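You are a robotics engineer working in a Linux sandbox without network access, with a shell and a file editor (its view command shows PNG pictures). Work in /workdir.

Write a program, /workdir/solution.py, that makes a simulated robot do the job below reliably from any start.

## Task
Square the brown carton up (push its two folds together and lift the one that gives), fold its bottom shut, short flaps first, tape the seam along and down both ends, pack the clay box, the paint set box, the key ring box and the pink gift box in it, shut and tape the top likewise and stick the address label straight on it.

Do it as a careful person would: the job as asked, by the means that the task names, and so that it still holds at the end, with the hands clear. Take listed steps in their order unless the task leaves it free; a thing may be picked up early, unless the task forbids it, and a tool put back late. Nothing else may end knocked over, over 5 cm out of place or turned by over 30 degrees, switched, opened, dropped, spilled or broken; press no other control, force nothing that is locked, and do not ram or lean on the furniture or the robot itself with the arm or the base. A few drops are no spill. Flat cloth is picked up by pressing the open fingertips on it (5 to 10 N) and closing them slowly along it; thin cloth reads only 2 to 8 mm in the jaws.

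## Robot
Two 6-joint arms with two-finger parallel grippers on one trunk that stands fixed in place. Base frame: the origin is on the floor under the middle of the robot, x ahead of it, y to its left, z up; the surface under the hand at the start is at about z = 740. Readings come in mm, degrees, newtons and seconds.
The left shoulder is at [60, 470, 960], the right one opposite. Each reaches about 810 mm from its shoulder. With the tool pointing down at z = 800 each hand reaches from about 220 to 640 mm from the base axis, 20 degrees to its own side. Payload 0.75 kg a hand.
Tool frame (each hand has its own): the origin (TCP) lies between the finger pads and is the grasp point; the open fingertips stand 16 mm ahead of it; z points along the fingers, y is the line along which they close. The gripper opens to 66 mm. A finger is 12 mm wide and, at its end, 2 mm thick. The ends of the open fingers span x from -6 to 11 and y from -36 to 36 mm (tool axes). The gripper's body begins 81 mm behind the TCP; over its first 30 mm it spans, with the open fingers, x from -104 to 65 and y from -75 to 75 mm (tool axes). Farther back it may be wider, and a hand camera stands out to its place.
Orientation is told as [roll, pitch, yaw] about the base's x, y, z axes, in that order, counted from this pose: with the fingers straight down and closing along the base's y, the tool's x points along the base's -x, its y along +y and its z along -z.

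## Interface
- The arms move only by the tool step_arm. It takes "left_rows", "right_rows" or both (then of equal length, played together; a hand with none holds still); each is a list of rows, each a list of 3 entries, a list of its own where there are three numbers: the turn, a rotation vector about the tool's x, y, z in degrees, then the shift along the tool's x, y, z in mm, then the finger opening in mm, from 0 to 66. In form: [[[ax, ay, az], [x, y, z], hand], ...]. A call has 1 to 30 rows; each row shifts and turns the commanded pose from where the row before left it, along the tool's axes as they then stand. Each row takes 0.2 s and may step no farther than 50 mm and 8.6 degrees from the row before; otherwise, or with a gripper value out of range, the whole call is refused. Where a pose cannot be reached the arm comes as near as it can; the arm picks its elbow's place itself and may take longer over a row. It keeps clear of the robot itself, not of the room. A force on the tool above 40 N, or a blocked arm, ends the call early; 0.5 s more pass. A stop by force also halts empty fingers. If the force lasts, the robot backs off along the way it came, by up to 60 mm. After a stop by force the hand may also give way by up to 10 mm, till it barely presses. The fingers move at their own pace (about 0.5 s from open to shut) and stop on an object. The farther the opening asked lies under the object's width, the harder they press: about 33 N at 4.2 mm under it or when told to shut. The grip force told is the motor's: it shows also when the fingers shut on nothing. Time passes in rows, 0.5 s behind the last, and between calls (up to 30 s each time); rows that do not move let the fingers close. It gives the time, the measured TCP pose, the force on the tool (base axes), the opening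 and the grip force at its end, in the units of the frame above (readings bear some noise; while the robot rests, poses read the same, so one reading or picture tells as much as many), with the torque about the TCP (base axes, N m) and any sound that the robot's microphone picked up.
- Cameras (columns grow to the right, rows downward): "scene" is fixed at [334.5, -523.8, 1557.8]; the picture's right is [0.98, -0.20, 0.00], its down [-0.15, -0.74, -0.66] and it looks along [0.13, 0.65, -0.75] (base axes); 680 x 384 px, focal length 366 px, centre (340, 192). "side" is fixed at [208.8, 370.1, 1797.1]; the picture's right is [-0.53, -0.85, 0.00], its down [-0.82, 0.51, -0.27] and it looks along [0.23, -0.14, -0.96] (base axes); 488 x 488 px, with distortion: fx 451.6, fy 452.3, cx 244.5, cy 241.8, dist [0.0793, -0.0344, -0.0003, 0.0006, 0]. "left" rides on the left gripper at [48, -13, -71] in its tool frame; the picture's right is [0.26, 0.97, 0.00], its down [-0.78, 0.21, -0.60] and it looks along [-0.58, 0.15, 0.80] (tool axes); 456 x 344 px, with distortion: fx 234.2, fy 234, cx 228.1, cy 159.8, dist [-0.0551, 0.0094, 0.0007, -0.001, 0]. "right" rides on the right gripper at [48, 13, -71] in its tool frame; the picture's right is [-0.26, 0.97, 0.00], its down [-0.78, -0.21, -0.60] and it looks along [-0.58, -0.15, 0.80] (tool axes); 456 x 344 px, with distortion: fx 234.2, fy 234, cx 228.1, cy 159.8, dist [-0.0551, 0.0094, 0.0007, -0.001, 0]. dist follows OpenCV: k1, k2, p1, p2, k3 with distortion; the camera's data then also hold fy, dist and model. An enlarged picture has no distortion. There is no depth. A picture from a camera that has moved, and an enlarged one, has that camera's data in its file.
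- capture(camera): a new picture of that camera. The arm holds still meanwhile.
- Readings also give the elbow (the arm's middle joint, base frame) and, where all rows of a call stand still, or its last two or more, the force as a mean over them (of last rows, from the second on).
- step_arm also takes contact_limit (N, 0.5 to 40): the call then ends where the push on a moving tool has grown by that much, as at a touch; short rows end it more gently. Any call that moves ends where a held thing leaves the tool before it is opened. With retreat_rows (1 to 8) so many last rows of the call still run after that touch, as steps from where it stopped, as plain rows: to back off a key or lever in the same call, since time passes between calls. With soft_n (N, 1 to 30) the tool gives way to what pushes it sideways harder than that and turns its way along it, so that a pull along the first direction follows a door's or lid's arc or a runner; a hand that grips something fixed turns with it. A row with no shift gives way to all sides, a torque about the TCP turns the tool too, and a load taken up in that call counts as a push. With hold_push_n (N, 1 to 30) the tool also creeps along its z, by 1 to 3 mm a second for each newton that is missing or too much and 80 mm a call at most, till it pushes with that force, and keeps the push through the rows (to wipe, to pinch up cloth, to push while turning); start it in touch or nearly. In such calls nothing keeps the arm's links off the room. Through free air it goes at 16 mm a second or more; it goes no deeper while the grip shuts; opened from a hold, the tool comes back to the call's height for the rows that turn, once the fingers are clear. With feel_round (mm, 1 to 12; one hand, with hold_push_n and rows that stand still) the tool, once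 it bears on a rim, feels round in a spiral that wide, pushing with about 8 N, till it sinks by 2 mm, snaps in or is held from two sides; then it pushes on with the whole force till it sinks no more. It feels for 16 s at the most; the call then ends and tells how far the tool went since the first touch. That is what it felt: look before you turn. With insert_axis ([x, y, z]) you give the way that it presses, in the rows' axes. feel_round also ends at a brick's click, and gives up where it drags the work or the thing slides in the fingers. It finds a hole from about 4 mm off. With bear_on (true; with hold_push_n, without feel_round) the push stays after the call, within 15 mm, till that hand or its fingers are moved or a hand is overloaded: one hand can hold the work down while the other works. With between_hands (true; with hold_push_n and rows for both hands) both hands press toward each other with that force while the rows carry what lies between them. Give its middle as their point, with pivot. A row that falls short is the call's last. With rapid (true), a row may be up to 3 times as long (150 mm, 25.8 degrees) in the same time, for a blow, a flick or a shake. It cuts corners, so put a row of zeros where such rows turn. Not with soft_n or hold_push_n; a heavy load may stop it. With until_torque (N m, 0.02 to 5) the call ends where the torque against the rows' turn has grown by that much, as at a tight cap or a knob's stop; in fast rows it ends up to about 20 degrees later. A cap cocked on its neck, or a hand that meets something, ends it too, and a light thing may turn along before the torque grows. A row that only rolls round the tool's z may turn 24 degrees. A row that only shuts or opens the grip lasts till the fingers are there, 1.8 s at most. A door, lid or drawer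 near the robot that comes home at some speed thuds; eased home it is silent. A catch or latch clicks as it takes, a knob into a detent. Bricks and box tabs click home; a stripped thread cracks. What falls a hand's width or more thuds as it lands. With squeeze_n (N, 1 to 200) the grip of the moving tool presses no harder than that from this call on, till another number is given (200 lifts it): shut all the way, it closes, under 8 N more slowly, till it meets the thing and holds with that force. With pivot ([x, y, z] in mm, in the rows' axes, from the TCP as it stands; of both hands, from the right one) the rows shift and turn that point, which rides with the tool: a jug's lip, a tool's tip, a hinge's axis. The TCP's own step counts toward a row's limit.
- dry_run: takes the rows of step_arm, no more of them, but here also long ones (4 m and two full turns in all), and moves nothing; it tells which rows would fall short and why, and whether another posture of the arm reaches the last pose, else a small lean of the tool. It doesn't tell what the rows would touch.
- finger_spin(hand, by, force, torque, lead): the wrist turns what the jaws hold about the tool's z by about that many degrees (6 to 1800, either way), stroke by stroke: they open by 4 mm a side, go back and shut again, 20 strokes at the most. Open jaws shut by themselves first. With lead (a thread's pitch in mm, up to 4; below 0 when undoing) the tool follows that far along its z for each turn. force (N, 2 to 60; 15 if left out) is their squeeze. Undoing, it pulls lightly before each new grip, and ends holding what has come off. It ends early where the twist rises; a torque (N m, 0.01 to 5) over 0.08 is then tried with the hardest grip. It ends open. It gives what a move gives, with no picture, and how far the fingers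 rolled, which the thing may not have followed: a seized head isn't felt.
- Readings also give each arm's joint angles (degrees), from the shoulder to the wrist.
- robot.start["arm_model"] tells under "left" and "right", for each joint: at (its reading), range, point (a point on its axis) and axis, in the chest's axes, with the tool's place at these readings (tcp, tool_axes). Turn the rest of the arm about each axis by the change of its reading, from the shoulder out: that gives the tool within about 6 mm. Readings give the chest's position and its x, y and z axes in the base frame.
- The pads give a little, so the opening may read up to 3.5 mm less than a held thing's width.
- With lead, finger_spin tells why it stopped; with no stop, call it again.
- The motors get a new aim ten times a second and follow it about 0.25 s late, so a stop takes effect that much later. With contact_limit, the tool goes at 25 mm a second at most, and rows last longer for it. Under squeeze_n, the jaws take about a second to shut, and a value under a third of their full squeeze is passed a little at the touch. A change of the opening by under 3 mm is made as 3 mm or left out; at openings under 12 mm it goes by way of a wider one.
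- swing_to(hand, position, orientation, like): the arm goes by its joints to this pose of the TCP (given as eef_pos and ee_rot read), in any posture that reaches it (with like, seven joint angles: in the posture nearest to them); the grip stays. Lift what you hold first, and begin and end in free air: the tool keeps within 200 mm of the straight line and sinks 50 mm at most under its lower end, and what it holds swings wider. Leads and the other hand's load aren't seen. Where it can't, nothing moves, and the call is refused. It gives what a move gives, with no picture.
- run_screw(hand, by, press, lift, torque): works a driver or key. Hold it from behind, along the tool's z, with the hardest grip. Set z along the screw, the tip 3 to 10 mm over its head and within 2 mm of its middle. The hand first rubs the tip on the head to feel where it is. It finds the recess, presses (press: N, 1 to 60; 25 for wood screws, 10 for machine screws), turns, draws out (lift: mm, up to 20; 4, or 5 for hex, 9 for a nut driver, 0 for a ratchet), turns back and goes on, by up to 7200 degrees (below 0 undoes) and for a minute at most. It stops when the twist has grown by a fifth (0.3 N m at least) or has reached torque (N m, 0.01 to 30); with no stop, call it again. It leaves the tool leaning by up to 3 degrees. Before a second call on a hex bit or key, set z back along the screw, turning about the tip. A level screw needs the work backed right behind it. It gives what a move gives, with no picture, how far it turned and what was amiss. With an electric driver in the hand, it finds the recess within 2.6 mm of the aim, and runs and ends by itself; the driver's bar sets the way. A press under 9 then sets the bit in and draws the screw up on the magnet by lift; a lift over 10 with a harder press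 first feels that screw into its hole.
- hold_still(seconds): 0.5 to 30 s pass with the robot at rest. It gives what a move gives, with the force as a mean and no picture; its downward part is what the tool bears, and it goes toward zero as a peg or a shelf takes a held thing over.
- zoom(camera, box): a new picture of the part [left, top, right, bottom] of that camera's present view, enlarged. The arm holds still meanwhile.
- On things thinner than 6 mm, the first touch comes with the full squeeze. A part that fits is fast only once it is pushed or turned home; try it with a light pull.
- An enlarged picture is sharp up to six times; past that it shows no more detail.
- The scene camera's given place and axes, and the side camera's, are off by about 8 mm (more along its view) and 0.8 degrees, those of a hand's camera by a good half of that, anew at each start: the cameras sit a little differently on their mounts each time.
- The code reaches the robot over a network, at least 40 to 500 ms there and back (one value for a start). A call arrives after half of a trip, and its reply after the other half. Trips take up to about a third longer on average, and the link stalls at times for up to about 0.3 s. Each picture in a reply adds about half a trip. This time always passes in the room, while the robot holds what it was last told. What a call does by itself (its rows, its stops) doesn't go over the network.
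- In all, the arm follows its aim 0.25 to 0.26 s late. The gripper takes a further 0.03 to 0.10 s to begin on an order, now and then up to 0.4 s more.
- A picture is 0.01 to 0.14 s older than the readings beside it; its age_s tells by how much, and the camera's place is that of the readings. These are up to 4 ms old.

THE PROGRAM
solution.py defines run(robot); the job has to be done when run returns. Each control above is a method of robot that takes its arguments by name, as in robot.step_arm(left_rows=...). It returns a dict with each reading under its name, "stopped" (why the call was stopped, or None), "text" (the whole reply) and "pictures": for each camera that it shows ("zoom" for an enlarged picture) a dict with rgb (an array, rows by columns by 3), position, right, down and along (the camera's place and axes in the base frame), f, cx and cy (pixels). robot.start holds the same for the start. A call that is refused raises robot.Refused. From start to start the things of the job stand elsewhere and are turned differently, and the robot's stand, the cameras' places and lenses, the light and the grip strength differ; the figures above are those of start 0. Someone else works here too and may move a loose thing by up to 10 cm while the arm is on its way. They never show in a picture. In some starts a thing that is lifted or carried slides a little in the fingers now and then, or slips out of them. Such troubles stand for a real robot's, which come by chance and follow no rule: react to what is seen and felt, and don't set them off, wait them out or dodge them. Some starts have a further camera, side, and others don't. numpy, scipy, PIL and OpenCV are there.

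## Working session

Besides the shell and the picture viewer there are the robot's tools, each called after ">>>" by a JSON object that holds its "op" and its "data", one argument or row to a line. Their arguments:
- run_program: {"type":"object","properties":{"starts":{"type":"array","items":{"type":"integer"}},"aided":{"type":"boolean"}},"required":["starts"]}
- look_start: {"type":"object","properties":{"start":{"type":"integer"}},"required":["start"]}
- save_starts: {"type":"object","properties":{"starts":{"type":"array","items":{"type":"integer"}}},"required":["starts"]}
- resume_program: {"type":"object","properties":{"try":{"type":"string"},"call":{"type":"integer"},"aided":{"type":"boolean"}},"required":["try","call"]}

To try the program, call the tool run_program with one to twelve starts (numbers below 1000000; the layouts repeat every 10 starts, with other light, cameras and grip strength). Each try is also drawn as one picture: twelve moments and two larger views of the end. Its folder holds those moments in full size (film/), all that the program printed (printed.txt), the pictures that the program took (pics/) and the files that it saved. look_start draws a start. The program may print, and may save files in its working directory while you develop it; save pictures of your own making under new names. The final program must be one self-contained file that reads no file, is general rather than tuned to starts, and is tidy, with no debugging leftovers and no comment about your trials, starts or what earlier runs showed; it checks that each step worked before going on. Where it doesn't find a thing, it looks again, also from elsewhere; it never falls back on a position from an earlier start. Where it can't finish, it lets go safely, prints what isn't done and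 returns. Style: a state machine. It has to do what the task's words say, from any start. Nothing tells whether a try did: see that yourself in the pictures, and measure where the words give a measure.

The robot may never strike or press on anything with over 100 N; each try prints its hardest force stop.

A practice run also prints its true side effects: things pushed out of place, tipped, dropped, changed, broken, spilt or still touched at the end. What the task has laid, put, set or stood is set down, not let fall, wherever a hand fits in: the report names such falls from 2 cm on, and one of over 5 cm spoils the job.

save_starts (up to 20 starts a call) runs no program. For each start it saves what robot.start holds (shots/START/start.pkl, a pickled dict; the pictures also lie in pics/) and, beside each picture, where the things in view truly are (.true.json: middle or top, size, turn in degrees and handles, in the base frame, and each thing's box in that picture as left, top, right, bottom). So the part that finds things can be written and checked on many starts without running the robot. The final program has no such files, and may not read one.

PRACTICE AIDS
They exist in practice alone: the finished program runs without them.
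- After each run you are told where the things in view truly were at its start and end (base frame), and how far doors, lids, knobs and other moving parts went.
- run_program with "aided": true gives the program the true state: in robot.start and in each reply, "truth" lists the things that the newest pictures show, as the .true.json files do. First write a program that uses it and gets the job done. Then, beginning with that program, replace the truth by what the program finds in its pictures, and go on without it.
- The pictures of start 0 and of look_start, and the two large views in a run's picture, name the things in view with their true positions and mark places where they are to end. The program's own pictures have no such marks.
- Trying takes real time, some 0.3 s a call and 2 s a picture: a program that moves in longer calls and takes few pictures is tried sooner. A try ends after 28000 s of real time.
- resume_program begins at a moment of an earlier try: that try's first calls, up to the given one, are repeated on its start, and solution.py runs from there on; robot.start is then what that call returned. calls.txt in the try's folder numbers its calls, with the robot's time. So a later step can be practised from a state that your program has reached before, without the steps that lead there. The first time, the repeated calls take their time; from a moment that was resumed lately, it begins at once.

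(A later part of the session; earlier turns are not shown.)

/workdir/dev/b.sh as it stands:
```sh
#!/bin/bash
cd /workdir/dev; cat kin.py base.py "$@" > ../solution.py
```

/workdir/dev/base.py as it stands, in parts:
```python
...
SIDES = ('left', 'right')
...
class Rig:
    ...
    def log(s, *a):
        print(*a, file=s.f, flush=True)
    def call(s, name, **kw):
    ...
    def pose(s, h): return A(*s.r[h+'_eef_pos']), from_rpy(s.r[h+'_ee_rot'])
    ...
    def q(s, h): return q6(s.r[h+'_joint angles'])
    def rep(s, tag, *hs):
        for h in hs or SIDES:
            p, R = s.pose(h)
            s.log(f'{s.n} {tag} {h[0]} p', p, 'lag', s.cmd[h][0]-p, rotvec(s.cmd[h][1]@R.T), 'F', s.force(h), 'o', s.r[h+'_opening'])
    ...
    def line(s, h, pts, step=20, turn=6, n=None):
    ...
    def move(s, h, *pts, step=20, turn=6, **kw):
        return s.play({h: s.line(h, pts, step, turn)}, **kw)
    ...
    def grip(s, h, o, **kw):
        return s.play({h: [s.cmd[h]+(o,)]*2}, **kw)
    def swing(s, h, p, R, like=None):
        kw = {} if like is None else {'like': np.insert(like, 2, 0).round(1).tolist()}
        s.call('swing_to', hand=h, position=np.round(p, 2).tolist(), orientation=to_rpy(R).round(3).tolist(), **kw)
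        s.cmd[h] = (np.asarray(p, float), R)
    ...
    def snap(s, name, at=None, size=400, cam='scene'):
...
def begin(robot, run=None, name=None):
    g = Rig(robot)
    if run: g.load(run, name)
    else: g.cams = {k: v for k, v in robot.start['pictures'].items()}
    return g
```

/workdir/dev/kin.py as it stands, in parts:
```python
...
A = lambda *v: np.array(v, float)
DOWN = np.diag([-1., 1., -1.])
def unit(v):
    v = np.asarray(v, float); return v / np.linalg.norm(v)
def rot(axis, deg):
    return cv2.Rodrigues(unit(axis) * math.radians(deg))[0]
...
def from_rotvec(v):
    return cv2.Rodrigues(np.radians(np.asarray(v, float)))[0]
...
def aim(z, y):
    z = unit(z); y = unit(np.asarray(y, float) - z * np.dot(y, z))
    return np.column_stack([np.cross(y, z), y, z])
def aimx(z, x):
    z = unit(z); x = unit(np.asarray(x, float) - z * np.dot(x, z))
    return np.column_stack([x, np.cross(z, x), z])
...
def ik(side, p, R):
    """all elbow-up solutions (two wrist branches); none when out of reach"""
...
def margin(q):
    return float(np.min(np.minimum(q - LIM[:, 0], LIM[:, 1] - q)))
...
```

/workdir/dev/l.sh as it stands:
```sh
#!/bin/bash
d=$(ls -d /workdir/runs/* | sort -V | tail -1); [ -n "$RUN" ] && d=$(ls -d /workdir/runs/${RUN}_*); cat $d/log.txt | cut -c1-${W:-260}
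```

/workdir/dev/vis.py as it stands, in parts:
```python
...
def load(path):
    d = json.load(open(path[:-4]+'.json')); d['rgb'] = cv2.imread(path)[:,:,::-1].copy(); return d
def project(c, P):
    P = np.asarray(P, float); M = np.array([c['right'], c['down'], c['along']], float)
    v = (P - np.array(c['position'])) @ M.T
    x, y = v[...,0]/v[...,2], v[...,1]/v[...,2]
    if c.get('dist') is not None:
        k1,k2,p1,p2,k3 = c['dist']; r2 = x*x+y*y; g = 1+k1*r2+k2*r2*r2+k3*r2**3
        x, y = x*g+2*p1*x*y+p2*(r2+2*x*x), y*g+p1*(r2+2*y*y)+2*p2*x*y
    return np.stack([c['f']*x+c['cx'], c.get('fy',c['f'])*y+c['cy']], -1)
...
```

```bash
cd /workdir/dev; ./l.sh; python3 mos.py 4 340 's0*'
```

```text
5 down l p [428.8 228.6 756.2] lag [ 3.1 -5.8  8.4] [-0.8 -1.2 -0.1] F [ 2.2 -1.2 -1.7] o 65.9
5 down r p [ 430.1 -153.9  774.1] lag [  0.5 -51.8 -47.7] [-4.5  5.7 -6.3] F [-9.  -1.6 15. ] o 65.2
    T [430.0, 100.0, 742.0] yaw -90.0 tilt 0 Bbf=0 Btf=0 Bw=178 fbf=0 ftf=0 lbf=0 ltf=0 lw=2
CKPT down 8
9 squeeze l p [428.8 218.7 756.3] lag [ 1.2 -5.9  2.6] [-0.6 -0.6 -0.5] F [-6.3  4.8  5.7] o 65.5
9 squeeze r p [ 424.3 -134.6  784.5] lag [  5.7 -27.3 -22.5] [-2.   2.7 -3.5] F [ 3.8  5.  -6. ] o 65.9
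    T [430.0, 100.0, 742.0] yaw -90.0 tilt 0 Bbf=0 Btf=0 Bw=178 lbf=0 ltf=0 lw=2 rbf=0 rw=2
11 a15 l p [430.7 209.3 756.4] lag [-0.7 -6.4  2.1] [-0.8 -0.7 -1. ] F [0.2 0.7 9.7] o 65.0
11 a15 r p [ 422.1 -138.7  816.2] lag [  7.9 -30.9 -25.6] [-2.4  3.3 -3.9] F [ 8.1  7.5 -3.9] o 65.9
    T [426.0, 91.0, 742.0] yaw -88.0 tilt 0 Bbf=0 Bw=178 ftf=0 lbf=0 ltf=0 lw=2 rbf=0 rw=2
13 a40 l p [434.3 187.4 756.9] lag [-4.3 -6.7 -0.2] [-0.6 -0.1 -0.1] F [-1.6  4.5 11.1] o 65.9
13 a40 r p [ 420.5 -136.4  868.9] lag [  9.5 -29.8 -28.2] [-2.8  3.4 -3.9] F [ 8.1  4.2 -3.5] o 65.9
    T [417.0, 69.0, 743.0] yaw -85.0 tilt 1 Bbf=0 Bw=178 ftf=0 lbf=0 ltf=0 lw=2 rbf=0 rw=2
15 a90 l p [445.5 182.8 757.3] lag [-15.5 -17.5  -4. ] [-0.2  0.1 -2.5] F [ 1.1  9.  12.8] o 65.9
15 a90 r p [412.3 -62.7 923.6] lag [ 17.7 -22.7 -39.4] [-3.   4.  -4.1] F [-6.9 -5.4  1.4] o 65.9
    T [418.0, 61.0, 745.0] yaw -86.0 tilt 1 Bbf=0 Btf=0 Bw=177 fbf=0 ftf=0 lbf=0 ltf=0 lw=2 rw=2
CKPT a90 16
17 back40 l p [435.1 182.5 756.9] lag [-5.1 -1.3 -0.1] [ 0.4 -0.5 -1.6] F [ 3.7 -3.4  4. ] o 65.2
17 back40 r p [ 418.5 -140.2  865.6] lag [ 11.5 -26.3 -25.7] [-2.9  3.  -3.9] F [ 0.3  0.2 -4.9] o 65.9
    T [413.0, 61.0, 742.0] yaw -85.0 tilt 0 Bbf=0 Btf=0 Bw=178 ftf=0 lbf=0 ltf=0 lw=2 rbf=0 rw=2
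19 a110 l p [438.3 181.1 757. ] lag [ -8.3 -15.8  -3.7] [-0.1 -0.3 -1.4] F [-6.2 12.4 17.9] o 65.9
19 a110 r p [409.4 -17.9 917.9] lag [ 20.6 -22.7 -40.6] [-3.   3.9 -4.1] F [-7.9 -6.   2.1] o 65.9
    T [415.0, 61.0, 742.0] yaw -86.0 tilt 0 Bbf=0 Btf=0 Bw=178 fbf=0 ftf=0 lbf=0 ltf=0 lw=2 rw=2
21 back50 l p [438.2 180.5 757. ] lag [-8.2 -7.8 -1.2] [ 0.4 -0.5 -1.7] F [2.3 0.9 6.6] o 65.9
21 back50 r p [ 420.1 -129.   892.9] lag [  9.9 -30.2 -40.1] [-3.2  4.6 -4.2] F [0.3 0.5 3.5] o 65.9
    T [415.0, 60.0, 742.0] yaw -86.0 tilt 0 Btf=0 Bw=178 fbf=0 ftf=0 lbf=0 ltf=0 lw=2 rbf=0 rw=2
/workdir/runs/011_start9 10 (766, 1360, 3)
```

View /workdir/pics/m.png

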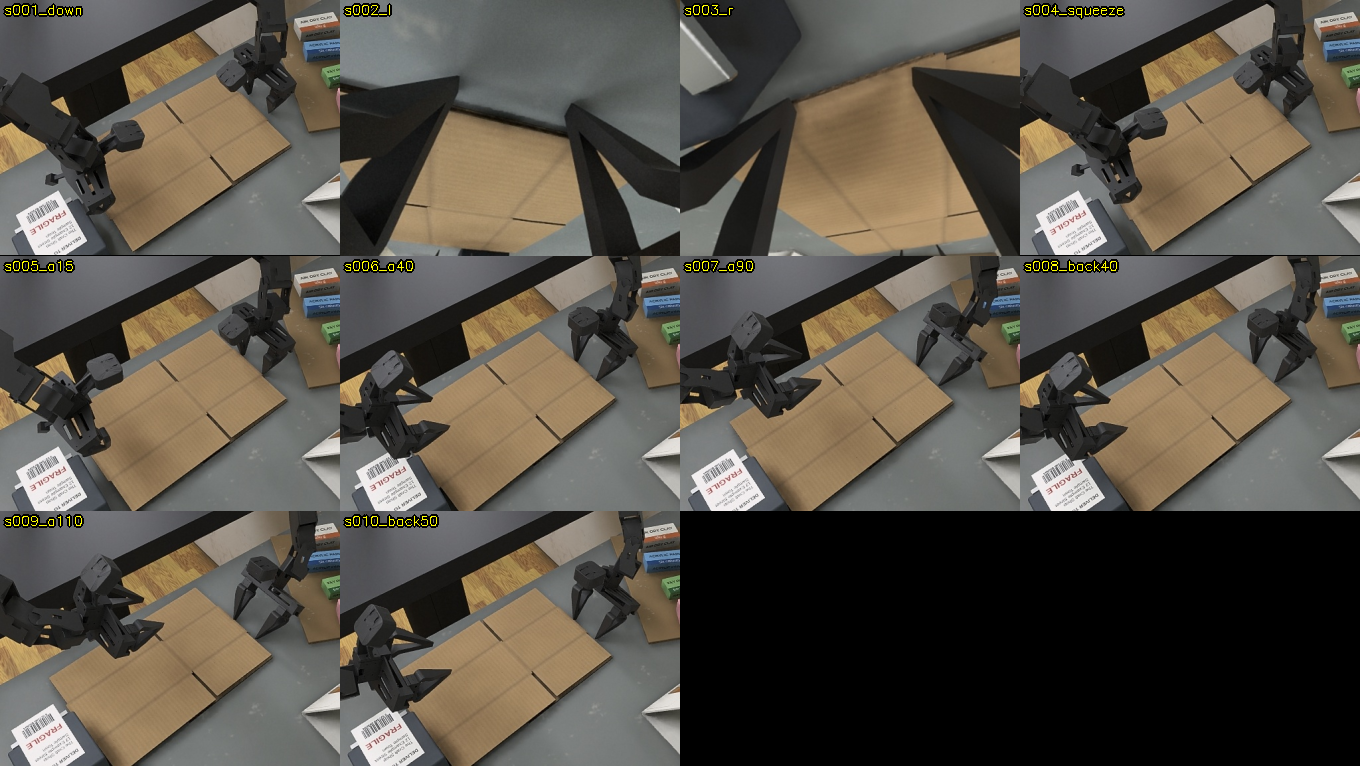

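```bash
cd /workdir/dev; cat > t6.py <<'EOF'
def run(robot):
    g = begin(robot); h='right'
    c = g.cams['scene']
    P = A(450,-120,1000); d = unit(P-c['position'])
    g.swing('left', A(330,480,1080), DOWN)
    zt = unit(np.cross(np.cross(d, A(0,1,-1)), d))
    for nm, R, o in [('x', aimx(zt, d), 66), ('x0', aimx(zt, d), 0), ('y', aim(zt, d), 0)]:
        g.swing(h, P, R); g.grip(h, o); g.rep(nm, h)
        p, Rm = g.pose(h)
        r = g.snap(nm, p-Rm[:,2]*60, 250)
        pickle.dump((r['pictures']['zoom'], p, Rm), open(nm+'.pkl','wb'))
    # press on the table
    g.swing(h, A(345,-290,860), DOWN); g.rep('above', h)
    g.move(h, (A(345,-290,770),), step=10); g.rep('near', h)
    for z in (760,755,750,745,740,735,730,725,720,715,730,745,760,790):
        g.move(h, (A(345,-290,z),), step=3); g.rep('z%d'%z, h)
    g.swing(h, A(400,-290,900), DOWN); g.rep('above', h)
    g.move(h, (A(700,-290,900),)); g.rep('far', h)
    g.move(h, (A(400,-290,900),)); g.rep('back', h)
    g.swing(h, A(400,-290,900), DOWN); g.rep('above', h)
    g.move(h, (A(700,-290,900),), (A(400,-290,900),), step=25); g.rep('far and back', h)
    g.swing(h, A(400,-290,900), DOWN); g.rep('above', h)
    g.move(h, (A(400,-90,1000),rot(Z,40)@DOWN), step=48, turn=8.5); g.rep('fast', h)
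    g.move(h, (A(400,-290,900),DOWN), step=48, turn=8.5); g.rep('fast', h)
    g.move(h, (A(400,-290,900),DOWN)); g.rep('still', h)
EOF
./b.sh t6.py
```

```text
(no output)
```

>>> {"op": "run_program", "data": {
  "starts": [9]
}}

```text
start 9: the program ran to its end; ended at 57 s after 35 calls; force stops 8, the hardest at 51 N; side effects: none; picture: runs/012_start9/film.png
truly, at the start (base frame, mm): brown carton middle [430.0, 100.0, 742.0], turned -90.0 degrees; clay box middle [344.0, 476.0, 765.0], turned 67.0 degrees; brown carton inside top [385.0, 100.0, 818.0], turned -90.0 degrees; paint set box middle [415.0, 441.0, 763.0], turned 60.0 degrees; key ring box middle [487.0, 406.0, 761.0], turned 70.0 degrees; pink gift box middle [559.0, 371.0, 767.0], turned 57.0 degrees; address label middle [469.0, -250.0, 815.0], turned -90.0 degrees; brown carton back bottom flap middle [341.0, -50.0, 751.0], turned to 0.0 degrees (shut 90.0, open 0.0); brown carton back wall middle [430.0, -50.0, 751.0], turned to 178.0 degrees (shut 90.0, open 0.0); brown carton front bottom flap middle [341.0, 100.0, 742.0], turned to 0.0 degrees (shut 90.0, open 0.0); brown carton left bottom flap middle [345.0, 135.0, 748.0], turned to 0.0 degrees (shut 90.0, open 0.0); order ware board middle [449.0, 419.0, 744.0], turned 64.0 degrees; brown carton left wall middle [430.0, 135.0, 748.0], turned to 2.0 degrees (shut 90.0, open 0.0); door lever middle [89.0, 671.0, 1021.0], turned to -0.0 degrees (shut 0.0, open 40.0); brown carton back top flap middle [519.0, -50.0, 751.0], turned to 0.0 degrees (shut 90.0, open 0.0); brown carton front top flap middle [519.0, 100.0, 742.0], turned to 0.0 degrees (shut 90.0, open 0.0)
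truly, at the end (base frame, mm): brown carton middle [430.0, 100.0, 742.0], turned -90.0 degrees; clay box middle [344.0, 476.0, 765.0], turned 67.0 degrees; brown carton inside top [385.0, 100.0, 818.0], turned -90.0 degrees; paint set box middle [415.0, 441.0, 763.0], turned 60.0 degrees; key ring box middle [487.0, 406.0, 761.0], turned 70.0 degrees; pink gift box middle [559.0, 371.0, 767.0], turned 57.0 degrees; address label middle [469.0, -250.0, 815.0], turned -90.0 degrees; label feeder middle [495.0, -250.0, 777.0], turned -90.0 degrees; red tape gun middle [455.0, -405.0, 769.0], turned 0.0 degrees; brown carton right wall middle [430.0, -85.0, 744.0], turned to 2.0 degrees (shut 90.0, open 0.0); brown carton right bottom flap middle [345.0, -85.0, 744.0], turned to -0.0 degrees (shut 90.0, open 0.0); brown carton back wall middle [430.0, -50.0, 751.0], turned to 178.0 degrees (shut 90.0, open 0.0); brown carton back bottom flap middle [341.0, -50.0, 751.0], turned to 0.0 degrees (shut 90.0, open 0.0); brown carton back top flap middle [519.0, -50.0, 751.0], turned to 0.0 degrees (shut 90.0, open 0.0); door lever middle [89.0, 671.0, 1021.0], turned to -0.0 degrees (shut 0.0, open 40.0); order ware board middle [449.0, 419.0, 744.0], turned 64.0 degrees
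truly, parts that move: brown carton back bottom flap turns from 90 (shut) to 0 (open) degrees: 0 at the start, 0 to 0 on the way, 0 at the end; brown carton back wall turns from 90 (shut) to 0 (open) degrees: 178 at the start, 178 to 178 on the way, 178 at the end; brown carton front bottom flap turns from 90 (shut) to 0 (open) degrees: 0 at the start, 0 to 0 on the way, 0 at the end; brown carton left bottom flap turns from 90 (shut) to 0 (open) degrees: 0 at the start, 0 to 0 on the way, 0 at the end; brown carton left wall turns from 90 (shut) to 0 (open) degrees: 2 at the start, 2 to 2 on the way, 2 at the end; door lever turns from 0 (shut) to 40 (open) degrees: -0 at the start, -0 to -0 on the way, -0 at the end; brown carton back top flap turns from 90 (shut) to 0 (open) degrees: 0 at the start, 0 to 0 on the way, 0 at the end; brown carton front top flap turns from 90 (shut) to 0 (open) degrees: 0 at the start, 0 to 0 on the way, 0 at the end
```

```bash
cd /workdir/dev; ./l.sh; python3 - <<'EOF'
from vis import *
import pickle, glob
run=sorted(glob.glob('/workdir/runs/*'))[-1]
ims=[]
for nm in ('x','x0','y'):
    c,p,R=pickle.load(open(f'{run}/{nm}.pkl','rb'))
    ax = R[:,1] if nm!='y' else R[:,0]
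    s=2.0
    us=np.arange(-112,112,1/s); vs=np.arange(-190,30,1/s)
    U,V=np.meshgrid(us,vs)
    P=p+U[...,None]*ax+V[...,None]*R[:,2]
    uv=(project(c,P)-.5).astype(np.float32)
    im=cv2.remap(c['rgb'],uv[...,0],uv[...,1],cv2.INTER_CUBIC)[:,:,::-1]
    im=(255*(im/255.)**0.6).astype(np.uint8).copy(); ov=im.copy()
    for u in range(-100,112,20):
        cv2.line(ov,(int((u+112)*s),0),(int((u+112)*s),999),(0,255,0),1); cv2.putText(im,str(u),(int((u+112)*s),10),0,.35,(0,255,255))
    for v in range(-180,30,20):
        cv2.line(ov,(0,int((v+190)*s)),(999,int((v+190)*s)),(0,255,0),1); cv2.putText(im,str(v),(0,int((v+190)*s)),0,.35,(0,255,255))
    ims.append(cv2.addWeighted(im,.8,ov,.2,0))
cv2.imwrite('../pics/m.png',np.hstack(ims))
EOF
```

```text
3 x r p [ 449.2 -118.9  984.3] lag [ 0.8 -1.1 15.7] [ 1.1 -1.6  0.1] F [ 7.7  6.6 -3.3] o 65.9
6 x0 r p [ 448.4 -118.9  984.4] lag [ 1.6 -1.1 15.6] [ 1.2 -1.6 -0.1] F [ 5.   3.4 -4.8] o 0.0
9 y r p [ 450.  -120.4  985. ] lag [ 0.   0.4 15. ] [ 1.1 -1.4  0.1] F [ 6.2  4.2 -2.1] o 0.0
11 above r p [ 342.6 -291.   851.6] lag [2.4 1.  8.4] [ 0.7 -1.  -0.4] F [ 6.   4.8 -5.1] o 0.0
12 near r p [ 342.9 -290.7  768.3] lag [2.1 0.7 1.7] [ 0.2 -0.3 -0.2] F [1.4 0.1 2.6] o 0.0
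13 z760 r p [ 342.2 -291.3  758.3] lag [2.8 1.3 1.7] [ 0.3 -0.5 -0.2] F [-0.7 -0.5  3.4] o 0.0
14 z755 r p [ 342.3 -291.3  755.8] lag [ 2.7  1.3 -0.8] [ 0.3 -0.5 -0.2] F [-4.7 -2.5 14.8] o 0.0
15 z750 r p [ 342.5 -291.3  755.6] lag [ 2.5  1.3 -5.6] [ 0.3 -0.5 -0.1] F [-9.3 -6.2 32.9] o 0.0
  STOPPED 16 stopped in row 2 (right hand): the force on the tool passed its limit at 51 N (the readings are from after the stop); the commanded pose is now the measured one
  NOTE 16 stops so far: 1, the hardest at 51 N
16 z745 r p [ 343.  -289.8  755.7] lag [0. 0. 0.] [0. 0. 0.] F [3.1 1.8 0.5] o 0.0
  STOPPED 17 stopped in row 6 (right hand): the force on the tool passed its limit at 45 N (the readings are from after the stop); the commanded pose is now the measured one
  NOTE 17 stops so far: 2, the hardest at 51 N
17 z740 r p [ 343.  -289.9  755.6] lag [0. 0. 0.] [0. 0. 0.] F [2.  2.2 6. ] o 0.2
  STOPPED 18 stopped in row 6 (right hand): the force on the tool passed its limit at 47 N (the readings are from after the stop); the commanded pose is now the measured one
  NOTE 18 stops so far: 3, the hardest at 51 N
18 z735 r p [ 343.1 -289.6  755.6] lag [0. 0. 0.] [0. 0. 0.] F [ 1.1 -0.1  5.8] o 0.8
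  STOPPED 19 stopped in row 6 (right hand): the force on the tool passed its limit at 48 N (the readings are from after the stop); the commanded pose is now the measured one
  NOTE 19 stops so far: 4, the hardest at 51 N
19 z730 r p [ 343.  -289.6  755.6] lag [0. 0. 0.] [0. 0. 0.] F [ 0.3 -0.5  5.6] o 0.6
  STOPPED 20 stopped in row 6 (right hand): the force on the tool passed its limit at 49 N (the readings are from after the stop); the commanded pose is now the measured one
  NOTE 20 stops so far: 5, the hardest at 51 N
20 z725 r p [ 343.  -289.6  755.6] lag [0. 0. 0.] [0. 0. 0.] F [-0.9 -0.7  5.2] o 0.6
  STOPPED 21 stopped in row 6 (right hand): the force on the tool passed its limit at 44 N (the readings are from after the stop); the commanded pose is now the measured one
  NOTE 21 stops so far: 6, the hardest at 51 N
21 z720 r p [ 343.  -289.6  755.7] lag [0. 0. 0.] [0. 0. 0.] F [-1.5 -0.6  3.9] o 0.6
  STOPPED 22 stopped in row 6 (right hand): the force on the tool passed its limit at 50 N (the readings are from after the stop); the commanded pose is now the measured one
  NOTE 22 stops so far: 7, the hardest at 51 N
22 z715 r p [ 343.  -289.6  755.7] lag [0. 0. 0.] [0. 0. 0.] F [-1.  -0.4  3.8] o 0.6
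  STOPPED 23 stopped in row 6 (right hand): the force on the tool passed its limit at 45 N (the readings are from after the stop); the commanded pose is now the measured one
  NOTE 23 stops so far: 8, the hardest at 51 N
23 z730 r p [ 343.  -289.7  755.7] lag [0. 0. 0.] [0. 0. 0.] F [-1.6  0.7  4.2] o 0.6
  NOTE 24 stops so far: 8, the hardest at 51 N
24 z745 r p [ 343.3 -289.7  755.4] lag [  1.7  -0.3 -10.4] [-0.   0.1 -0. ] F [-15.5  -8.3  33.8] o 0.6
  NOTE 25 stops so far: 8, the hardest at 51 N
25 z760 r p [ 342.1 -290.9  755.9] lag [2.9 0.9 4.1] [ 0.3 -0.5 -0.2] F [-1.6 -0.6 -4.7] o 0.0
  NOTE 26 stops so far: 8, the hardest at 51 N
26 z790 r p [ 340.4 -292.1  783.5] lag [4.6 2.1 6.5] [ 0.5 -0.9 -0.2] F [-0.6  0.5 -6.8] o 0.0
  NOTE 27 stops so far: 8, the hardest at 51 N
27 above r p [ 394.4 -291.3  886. ] lag [ 5.6  1.3 14. ] [ 0.9 -1.7 -0.1] F [ 1.1  0.9 -4.8] o 0.0
  NOTE 28 right hand out of reach, approached as far as the arm can: row 12 (row 12: the arm is stretched; short by 18.0 mm and 0.0 degrees)
  NOTE 28 stops so far: 8, the hardest at 51 N
28 far r p [ 616.7 -290.4  889.6] lag [83.3  0.4 10.4] [ 0.5 -1.3 -0.1] F [-13.6  -4.7  -0.7] o 0.0
  NOTE 29 stops so far: 8, the hardest at 51 N
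29 back r p [ 321.3 -291.3  893.1] lag [78.7  1.3  6.9] [ 0.8 -1.2  0.1] F [ 6.4  3.5 -1.3] o 0.0
  NOTE 30 stops so far: 8, the hardest at 51 N
30 above r p [ 395.7 -291.9  895.1] lag [4.3 1.9 4.9] [ 0.5 -0.8  0.1] F [-7.5 -3.6 -0.6] o 0.0
  NOTE 31 right hand out of reach, approached as far as the arm can: row 9 (row 9: the arm is stretched; short by 4.0 mm and 0.0 degrees)
  NOTE 31 stops so far: 8, the hardest at 51 N
31 far and back r p [ 617.  -288.8  887.1] lag [-217.    -1.2   12.9] [ 0.6 -1.7 -0. ] F [-7.7 -1.5  0.5] o 0.0
  NOTE 32 stops so far: 8, the hardest at 51 N
32 above r p [ 398.2 -292.4  889.9] lag [ 1.8  2.4 10.1] [ 0.9 -1.6  0.1] F [ 8.6  3.8 -1.1] o 0.0
  NOTE 33 stops so far: 8, the hardest at 51 N
33 fast r p [398.8 -89.8 991.2] lag [ 1.2 -0.2  8.8] [ 0.8 -0.9  0.1] F [-8.1 -9.  -2.1] o 0.0
  NOTE 34 stops so far: 8, the hardest at 51 N
34 fast r p [ 398.1 -291.3  890.8] lag [1.9 1.3 9.2] [ 0.9 -1.6 -0.1] F [ 8.9  4.3 -3.1] o 0.0
  NOTE 35 stops so far: 8, the hardest at 51 N
35 still r p [ 397.5 -291.6  890.5] lag [2.5 1.6 9.5] [ 0.9 -1.6 -0.1] F [ 8.6  4.9 -1.6] o 0.0
```

View /workdir/pics/m.png

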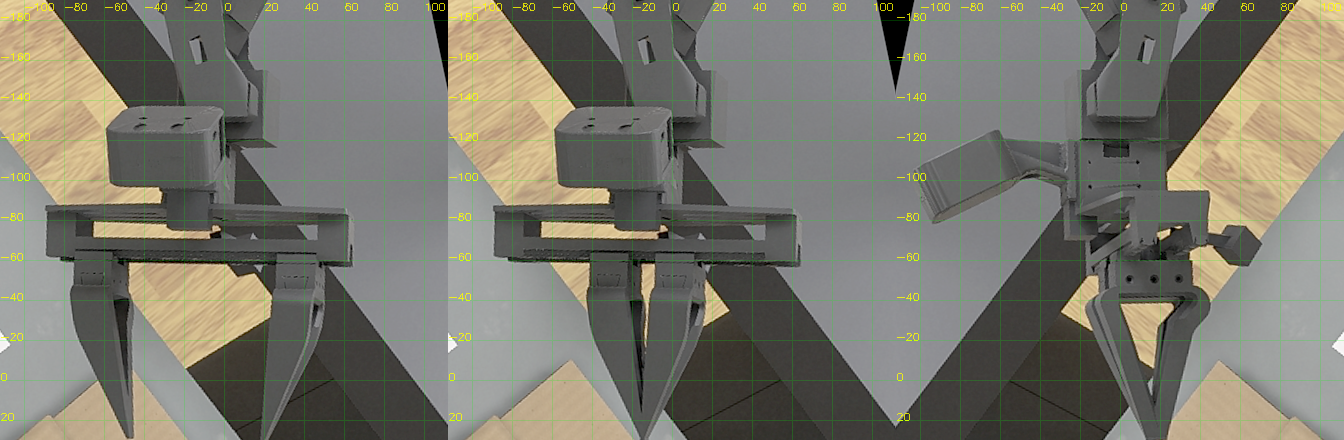

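```bash
cd /workdir/dev
cat > t7.py <<'EOF'
CAMT = {'left': (A(48,-13,-71), A(-0.58,0.15,0.80)), 'right': (A(48,13,-71), A(-0.58,-0.15,0.80))}
def run(robot):
    g = begin(robot); rng = np.random.default_rng(1); out = []
    park = {'left': A(330,480,1080), 'right': A(330,-480,1080)}
    for h in SIDES: g.swing(h, park[h], DOWN)
    for h in SIDES:
        k = 0
        while k < 22:
            th = rng.uniform(0, 80); az = rng.uniform(-180, 180)
            z = rot(Z, az)@rot(Y, -th)@-Z
            R = aimx(z, -Z+0.01*X)@rot(Z, rng.uniform(-120, 120) if th > 15 else rng.uniform(-180,180))
            al = R@CAMT[h][1]
            if al[2] > -0.55: continue
            cam = A(430, 25, 750)-al*rng.uniform(270, 360); p = cam-R@CAMT[h][0]
            qs = [q for q in ik(h, p, R) if margin(q) > 8 and abs(q[3]) < 110 and q[2] > 25]
            if not qs or p[2] < 900 or (p-R[:,2]*200)[2] < 960 or p[0] > 560 or p[0] < 230 or (p-R[:,2]*200)[0] < 150: continue
            try: g.swing(h, p, R, like=qs[0])
            except robot.Refused as e:
                g.log('refused', e); continue
            k += 1
            for j in range(2 if k % 3 == 0 else 1):
                if j:
                    d = rng.normal(size=3)*12; v = rng.normal(size=3)*3
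                    g.move(h, (p+d, from_rotvec(v)@R), (p, R), step=5, turn=2)
                g.call('hold_still', seconds=0.5)
                rd = {a: b for a, b in g.r.items() if a not in ('text', 'truth')}
                r = g.call('capture', camera=h)
                out.append((h, g.cmd[h], rd, r['pictures'][h]))
        g.swing(h, park[h], DOWN)
    pickle.dump(out, open('calib.pkl', 'wb'))
EOF
./b.sh t7.py
```

```text
(no output)
```

>>> {"op": "run_program", "data": {
  "starts": [1,9],
  "aided": true
}}

```text
start 1: the program ran to its end; ended at 216 s after 178 calls; force stops 0; side effects: none; picture: runs/013_start1/film.png
truly, at the start (base frame, mm): brown carton middle [430.0, 100.0, 742.0], turned -90.0 degrees; clay box middle [463.0, 557.0, 765.0], turned -4.0 degrees; brown carton inside top [385.0, 100.0, 818.0], turned -90.0 degrees; paint set box middle [453.0, 478.0, 763.0], turned -11.0 degrees; key ring box middle [443.0, 399.0, 761.0], turned -1.0 degrees; pink gift box middle [433.0, 319.0, 767.0], turned -14.0 degrees; address label middle [469.0, -250.0, 815.0], turned -90.0 degrees; red tape gun middle [455.0, -405.0, 769.0], turned 0.0 degrees; order ware board middle [443.0, 439.0, 744.0], turned -7.0 degrees; orange t-shirt middle [694.0, -658.0, 772.0], its own corners (two of the hem, then the upper outer ends) [[690.0, -579.0, 741.0], [698.0, -651.0, 741.0], [596.0, -707.0, 741.0], [771.0, -603.0, 741.0]], the middle of its top edge [672.0, -742.0, 745.0], 21% lying open; label feeder middle [495.0, -250.0, 777.0], turned -90.0 degrees; door lever middle [89.0, 671.0, 1021.0], turned to -0.0 degrees (shut 0.0, open 40.0); carton leaflet middle [755.0, 350.0, 873.0], turned -90.0 degrees; brown carton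 left wall middle [430.0, 135.0, 748.0], turned to 2.0 degrees (shut 90.0, open 0.0); brown carton left bottom flap middle [345.0, 135.0, 748.0], turned to 0.0 degrees (shut 90.0, open 0.0); brown carton left top flap middle [515.0, 135.0, 748.0], turned to 0.0 degrees (shut 90.0, open 0.0)
truly, at the end (base frame, mm): clay box middle [463.0, 557.0, 765.0], turned -4.0 degrees; brown carton inside top [385.0, 100.0, 818.0], turned -90.0 degrees; paint set box middle [453.0, 478.0, 763.0], turned -11.0 degrees; key ring box middle [443.0, 399.0, 761.0], turned -1.0 degrees; pink gift box middle [433.0, 319.0, 767.0], turned -14.0 degrees; address label middle [469.0, -250.0, 815.0], turned -90.0 degrees; door lever middle [89.0, 671.0, 1021.0], turned to -0.0 degrees (shut 0.0, open 40.0); red tape gun middle [455.0, -405.0, 769.0], turned 0.0 degrees; order ware board middle [443.0, 439.0, 744.0], turned -7.0 degrees; label feeder middle [495.0, -250.0, 777.0], turned -90.0 degrees
truly, parts that move: door lever turns from 0 (shut) to 40 (open) degrees: -0 at the start, -0 to -0 on the way, -0 at the end; brown carton left wall turns from 90 (shut) to 0 (open) degrees: 2 at the start, 2 to 2 on the way, 2 at the end; brown carton left bottom flap turns from 90 (shut) to 0 (open) degrees: 0 at the start, 0 to 0 on the way, 0 at the end; brown carton left top flap turns from 90 (shut) to 0 (open) degrees: 0 at the start, 0 to 0 on the way, 0 at the end; brown carton back bottom flap turns from 90 (shut) to 0 (open) degrees: 0 at the start, 0 to 0 on the way, 0 at the end; brown carton back wall turns from 90 (shut) to 0 (open) degrees: 178 at the start, 178 to 178 on the way, 178 at the end; brown carton back top flap turns from 90 (shut) to 0 (open) degrees: 0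 at the start, 0 to 0 on the way, 0 at the end; brown carton front bottom flap turns from 90 (shut) to 0 (open) degrees: 0 at the start, 0 to 0 on the way, 0 at the end

start 9: the program ran to its end; ended at 207 s after 178 calls; force stops 0; side effects: none; picture: runs/013_start9/film.png
truly, at the start (base frame, mm): brown carton middle [430.0, 100.0, 742.0], turned -90.0 degrees; clay box middle [344.0, 476.0, 765.0], turned 67.0 degrees; brown carton inside top [385.0, 100.0, 818.0], turned -90.0 degrees; paint set box middle [415.0, 441.0, 763.0], turned 60.0 degrees; key ring box middle [487.0, 406.0, 761.0], turned 70.0 degrees; pink gift box middle [559.0, 371.0, 767.0], turned 57.0 degrees; address label middle [469.0, -250.0, 815.0], turned -90.0 degrees; brown carton back bottom flap middle [341.0, -50.0, 751.0], turned to 0.0 degrees (shut 90.0, open 0.0); brown carton back wall middle [430.0, -50.0, 751.0], turned to 178.0 degrees (shut 90.0, open 0.0); brown carton front bottom flap middle [341.0, 100.0, 742.0], turned to 0.0 degrees (shut 90.0, open 0.0); brown carton left bottom flap middle [345.0, 135.0, 748.0], turned to 0.0 degrees (shut 90.0, open 0.0); order ware board middle [449.0, 419.0, 744.0], turned 64.0 degrees; brown carton left wall middle [430.0, 135.0, 748.0], turned to 2.0 degrees (shut 90.0, open 0.0); door lever middle [89.0, 671.0, 1021.0], turned to -0.0 degrees (shut 0.0, open 40.0); brown carton back top flap middle [519.0, -50.0, 751.0], turned to 0.0 degrees (shut 90.0, open 0.0); brown carton front top flap middle [519.0, 100.0, 742.0], turned to 0.0 degrees (shut 90.0, open 0.0)
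truly, at the end (base frame, mm): clay box middle [344.0, 476.0, 765.0], turned 67.0 degrees; brown carton inside top [385.0, 100.0, 818.0], turned -90.0 degrees; paint set box middle [415.0, 441.0, 763.0], turned 60.0 degrees; key ring box middle [487.0, 406.0, 761.0], turned 70.0 degrees; pink gift box middle [559.0, 371.0, 767.0], turned 57.0 degrees; address label middle [469.0, -250.0, 815.0], turned -90.0 degrees; door lever middle [89.0, 671.0, 1021.0], turned to -0.0 degrees (shut 0.0, open 40.0); red tape gun middle [455.0, -405.0, 769.0], turned 0.0 degrees; order ware board middle [449.0, 419.0, 744.0], turned 64.0 degrees; label feeder middle [495.0, -250.0, 777.0], turned -90.0 degrees
truly, parts that move: brown carton back bottom flap turns from 90 (shut) to 0 (open) degrees: 0 at the start, 0 to 0 on the way, 0 at the end; brown carton back wall turns from 90 (shut) to 0 (open) degrees: 178 at the start, 178 to 178 on the way, 178 at the end; brown carton front bottom flap turns from 90 (shut) to 0 (open) degrees: 0 at the start, 0 to 0 on the way, 0 at the end; brown carton left bottom flap turns from 90 (shut) to 0 (open) degrees: 0 at the start, 0 to 0 on the way, 0 at the end; brown carton left wall turns from 90 (shut) to 0 (open) degrees: 2 at the start, 2 to 2 on the way, 2 at the end; door lever turns from 0 (shut) to 40 (open) degrees: -0 at the start, -0 to -0 on the way, -0 at the end; brown carton back top flap turns from 90 (shut) to 0 (open) degrees: 0 at the start, 0 to 0 on the way, 0 at the end; brown carton front top flap turns from 90 (shut) to 0 (open) degrees: 0 at the start, 0 to 0 on the way, 0 at the end
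```

```bash
cd /workdir/dev; ./l.sh | head; python3 - <<'EOF'
from vis import *
import pickle, glob
run=sorted(glob.glob('/workdir/runs/*'))[-1]
D=pickle.load(open(run+'/calib.pkl','rb')); print(run,len(D))
pts=np.array([[303.5,-157,752],[556.5,-157,752],[556.5,57,752],[552.5,207,747],[307.5,207,747],[303.5,57,752]])
ims=[]
for h,c,rd,pic in D[::5][:12]:
    im=pic['rgb'][:,:,::-1].copy(); cv2.polylines(im,[project(pic,pts).astype(np.int32)],True,(0,255,0)); ims.append(cv2.resize(im,(340,256)))
cv2.imwrite('../pics/m.png',np.vstack([np.hstack(ims[i:i+4]) for i in (0,4,8)]))
EOF
```

```text
/workdir/runs/013_start9 58
```

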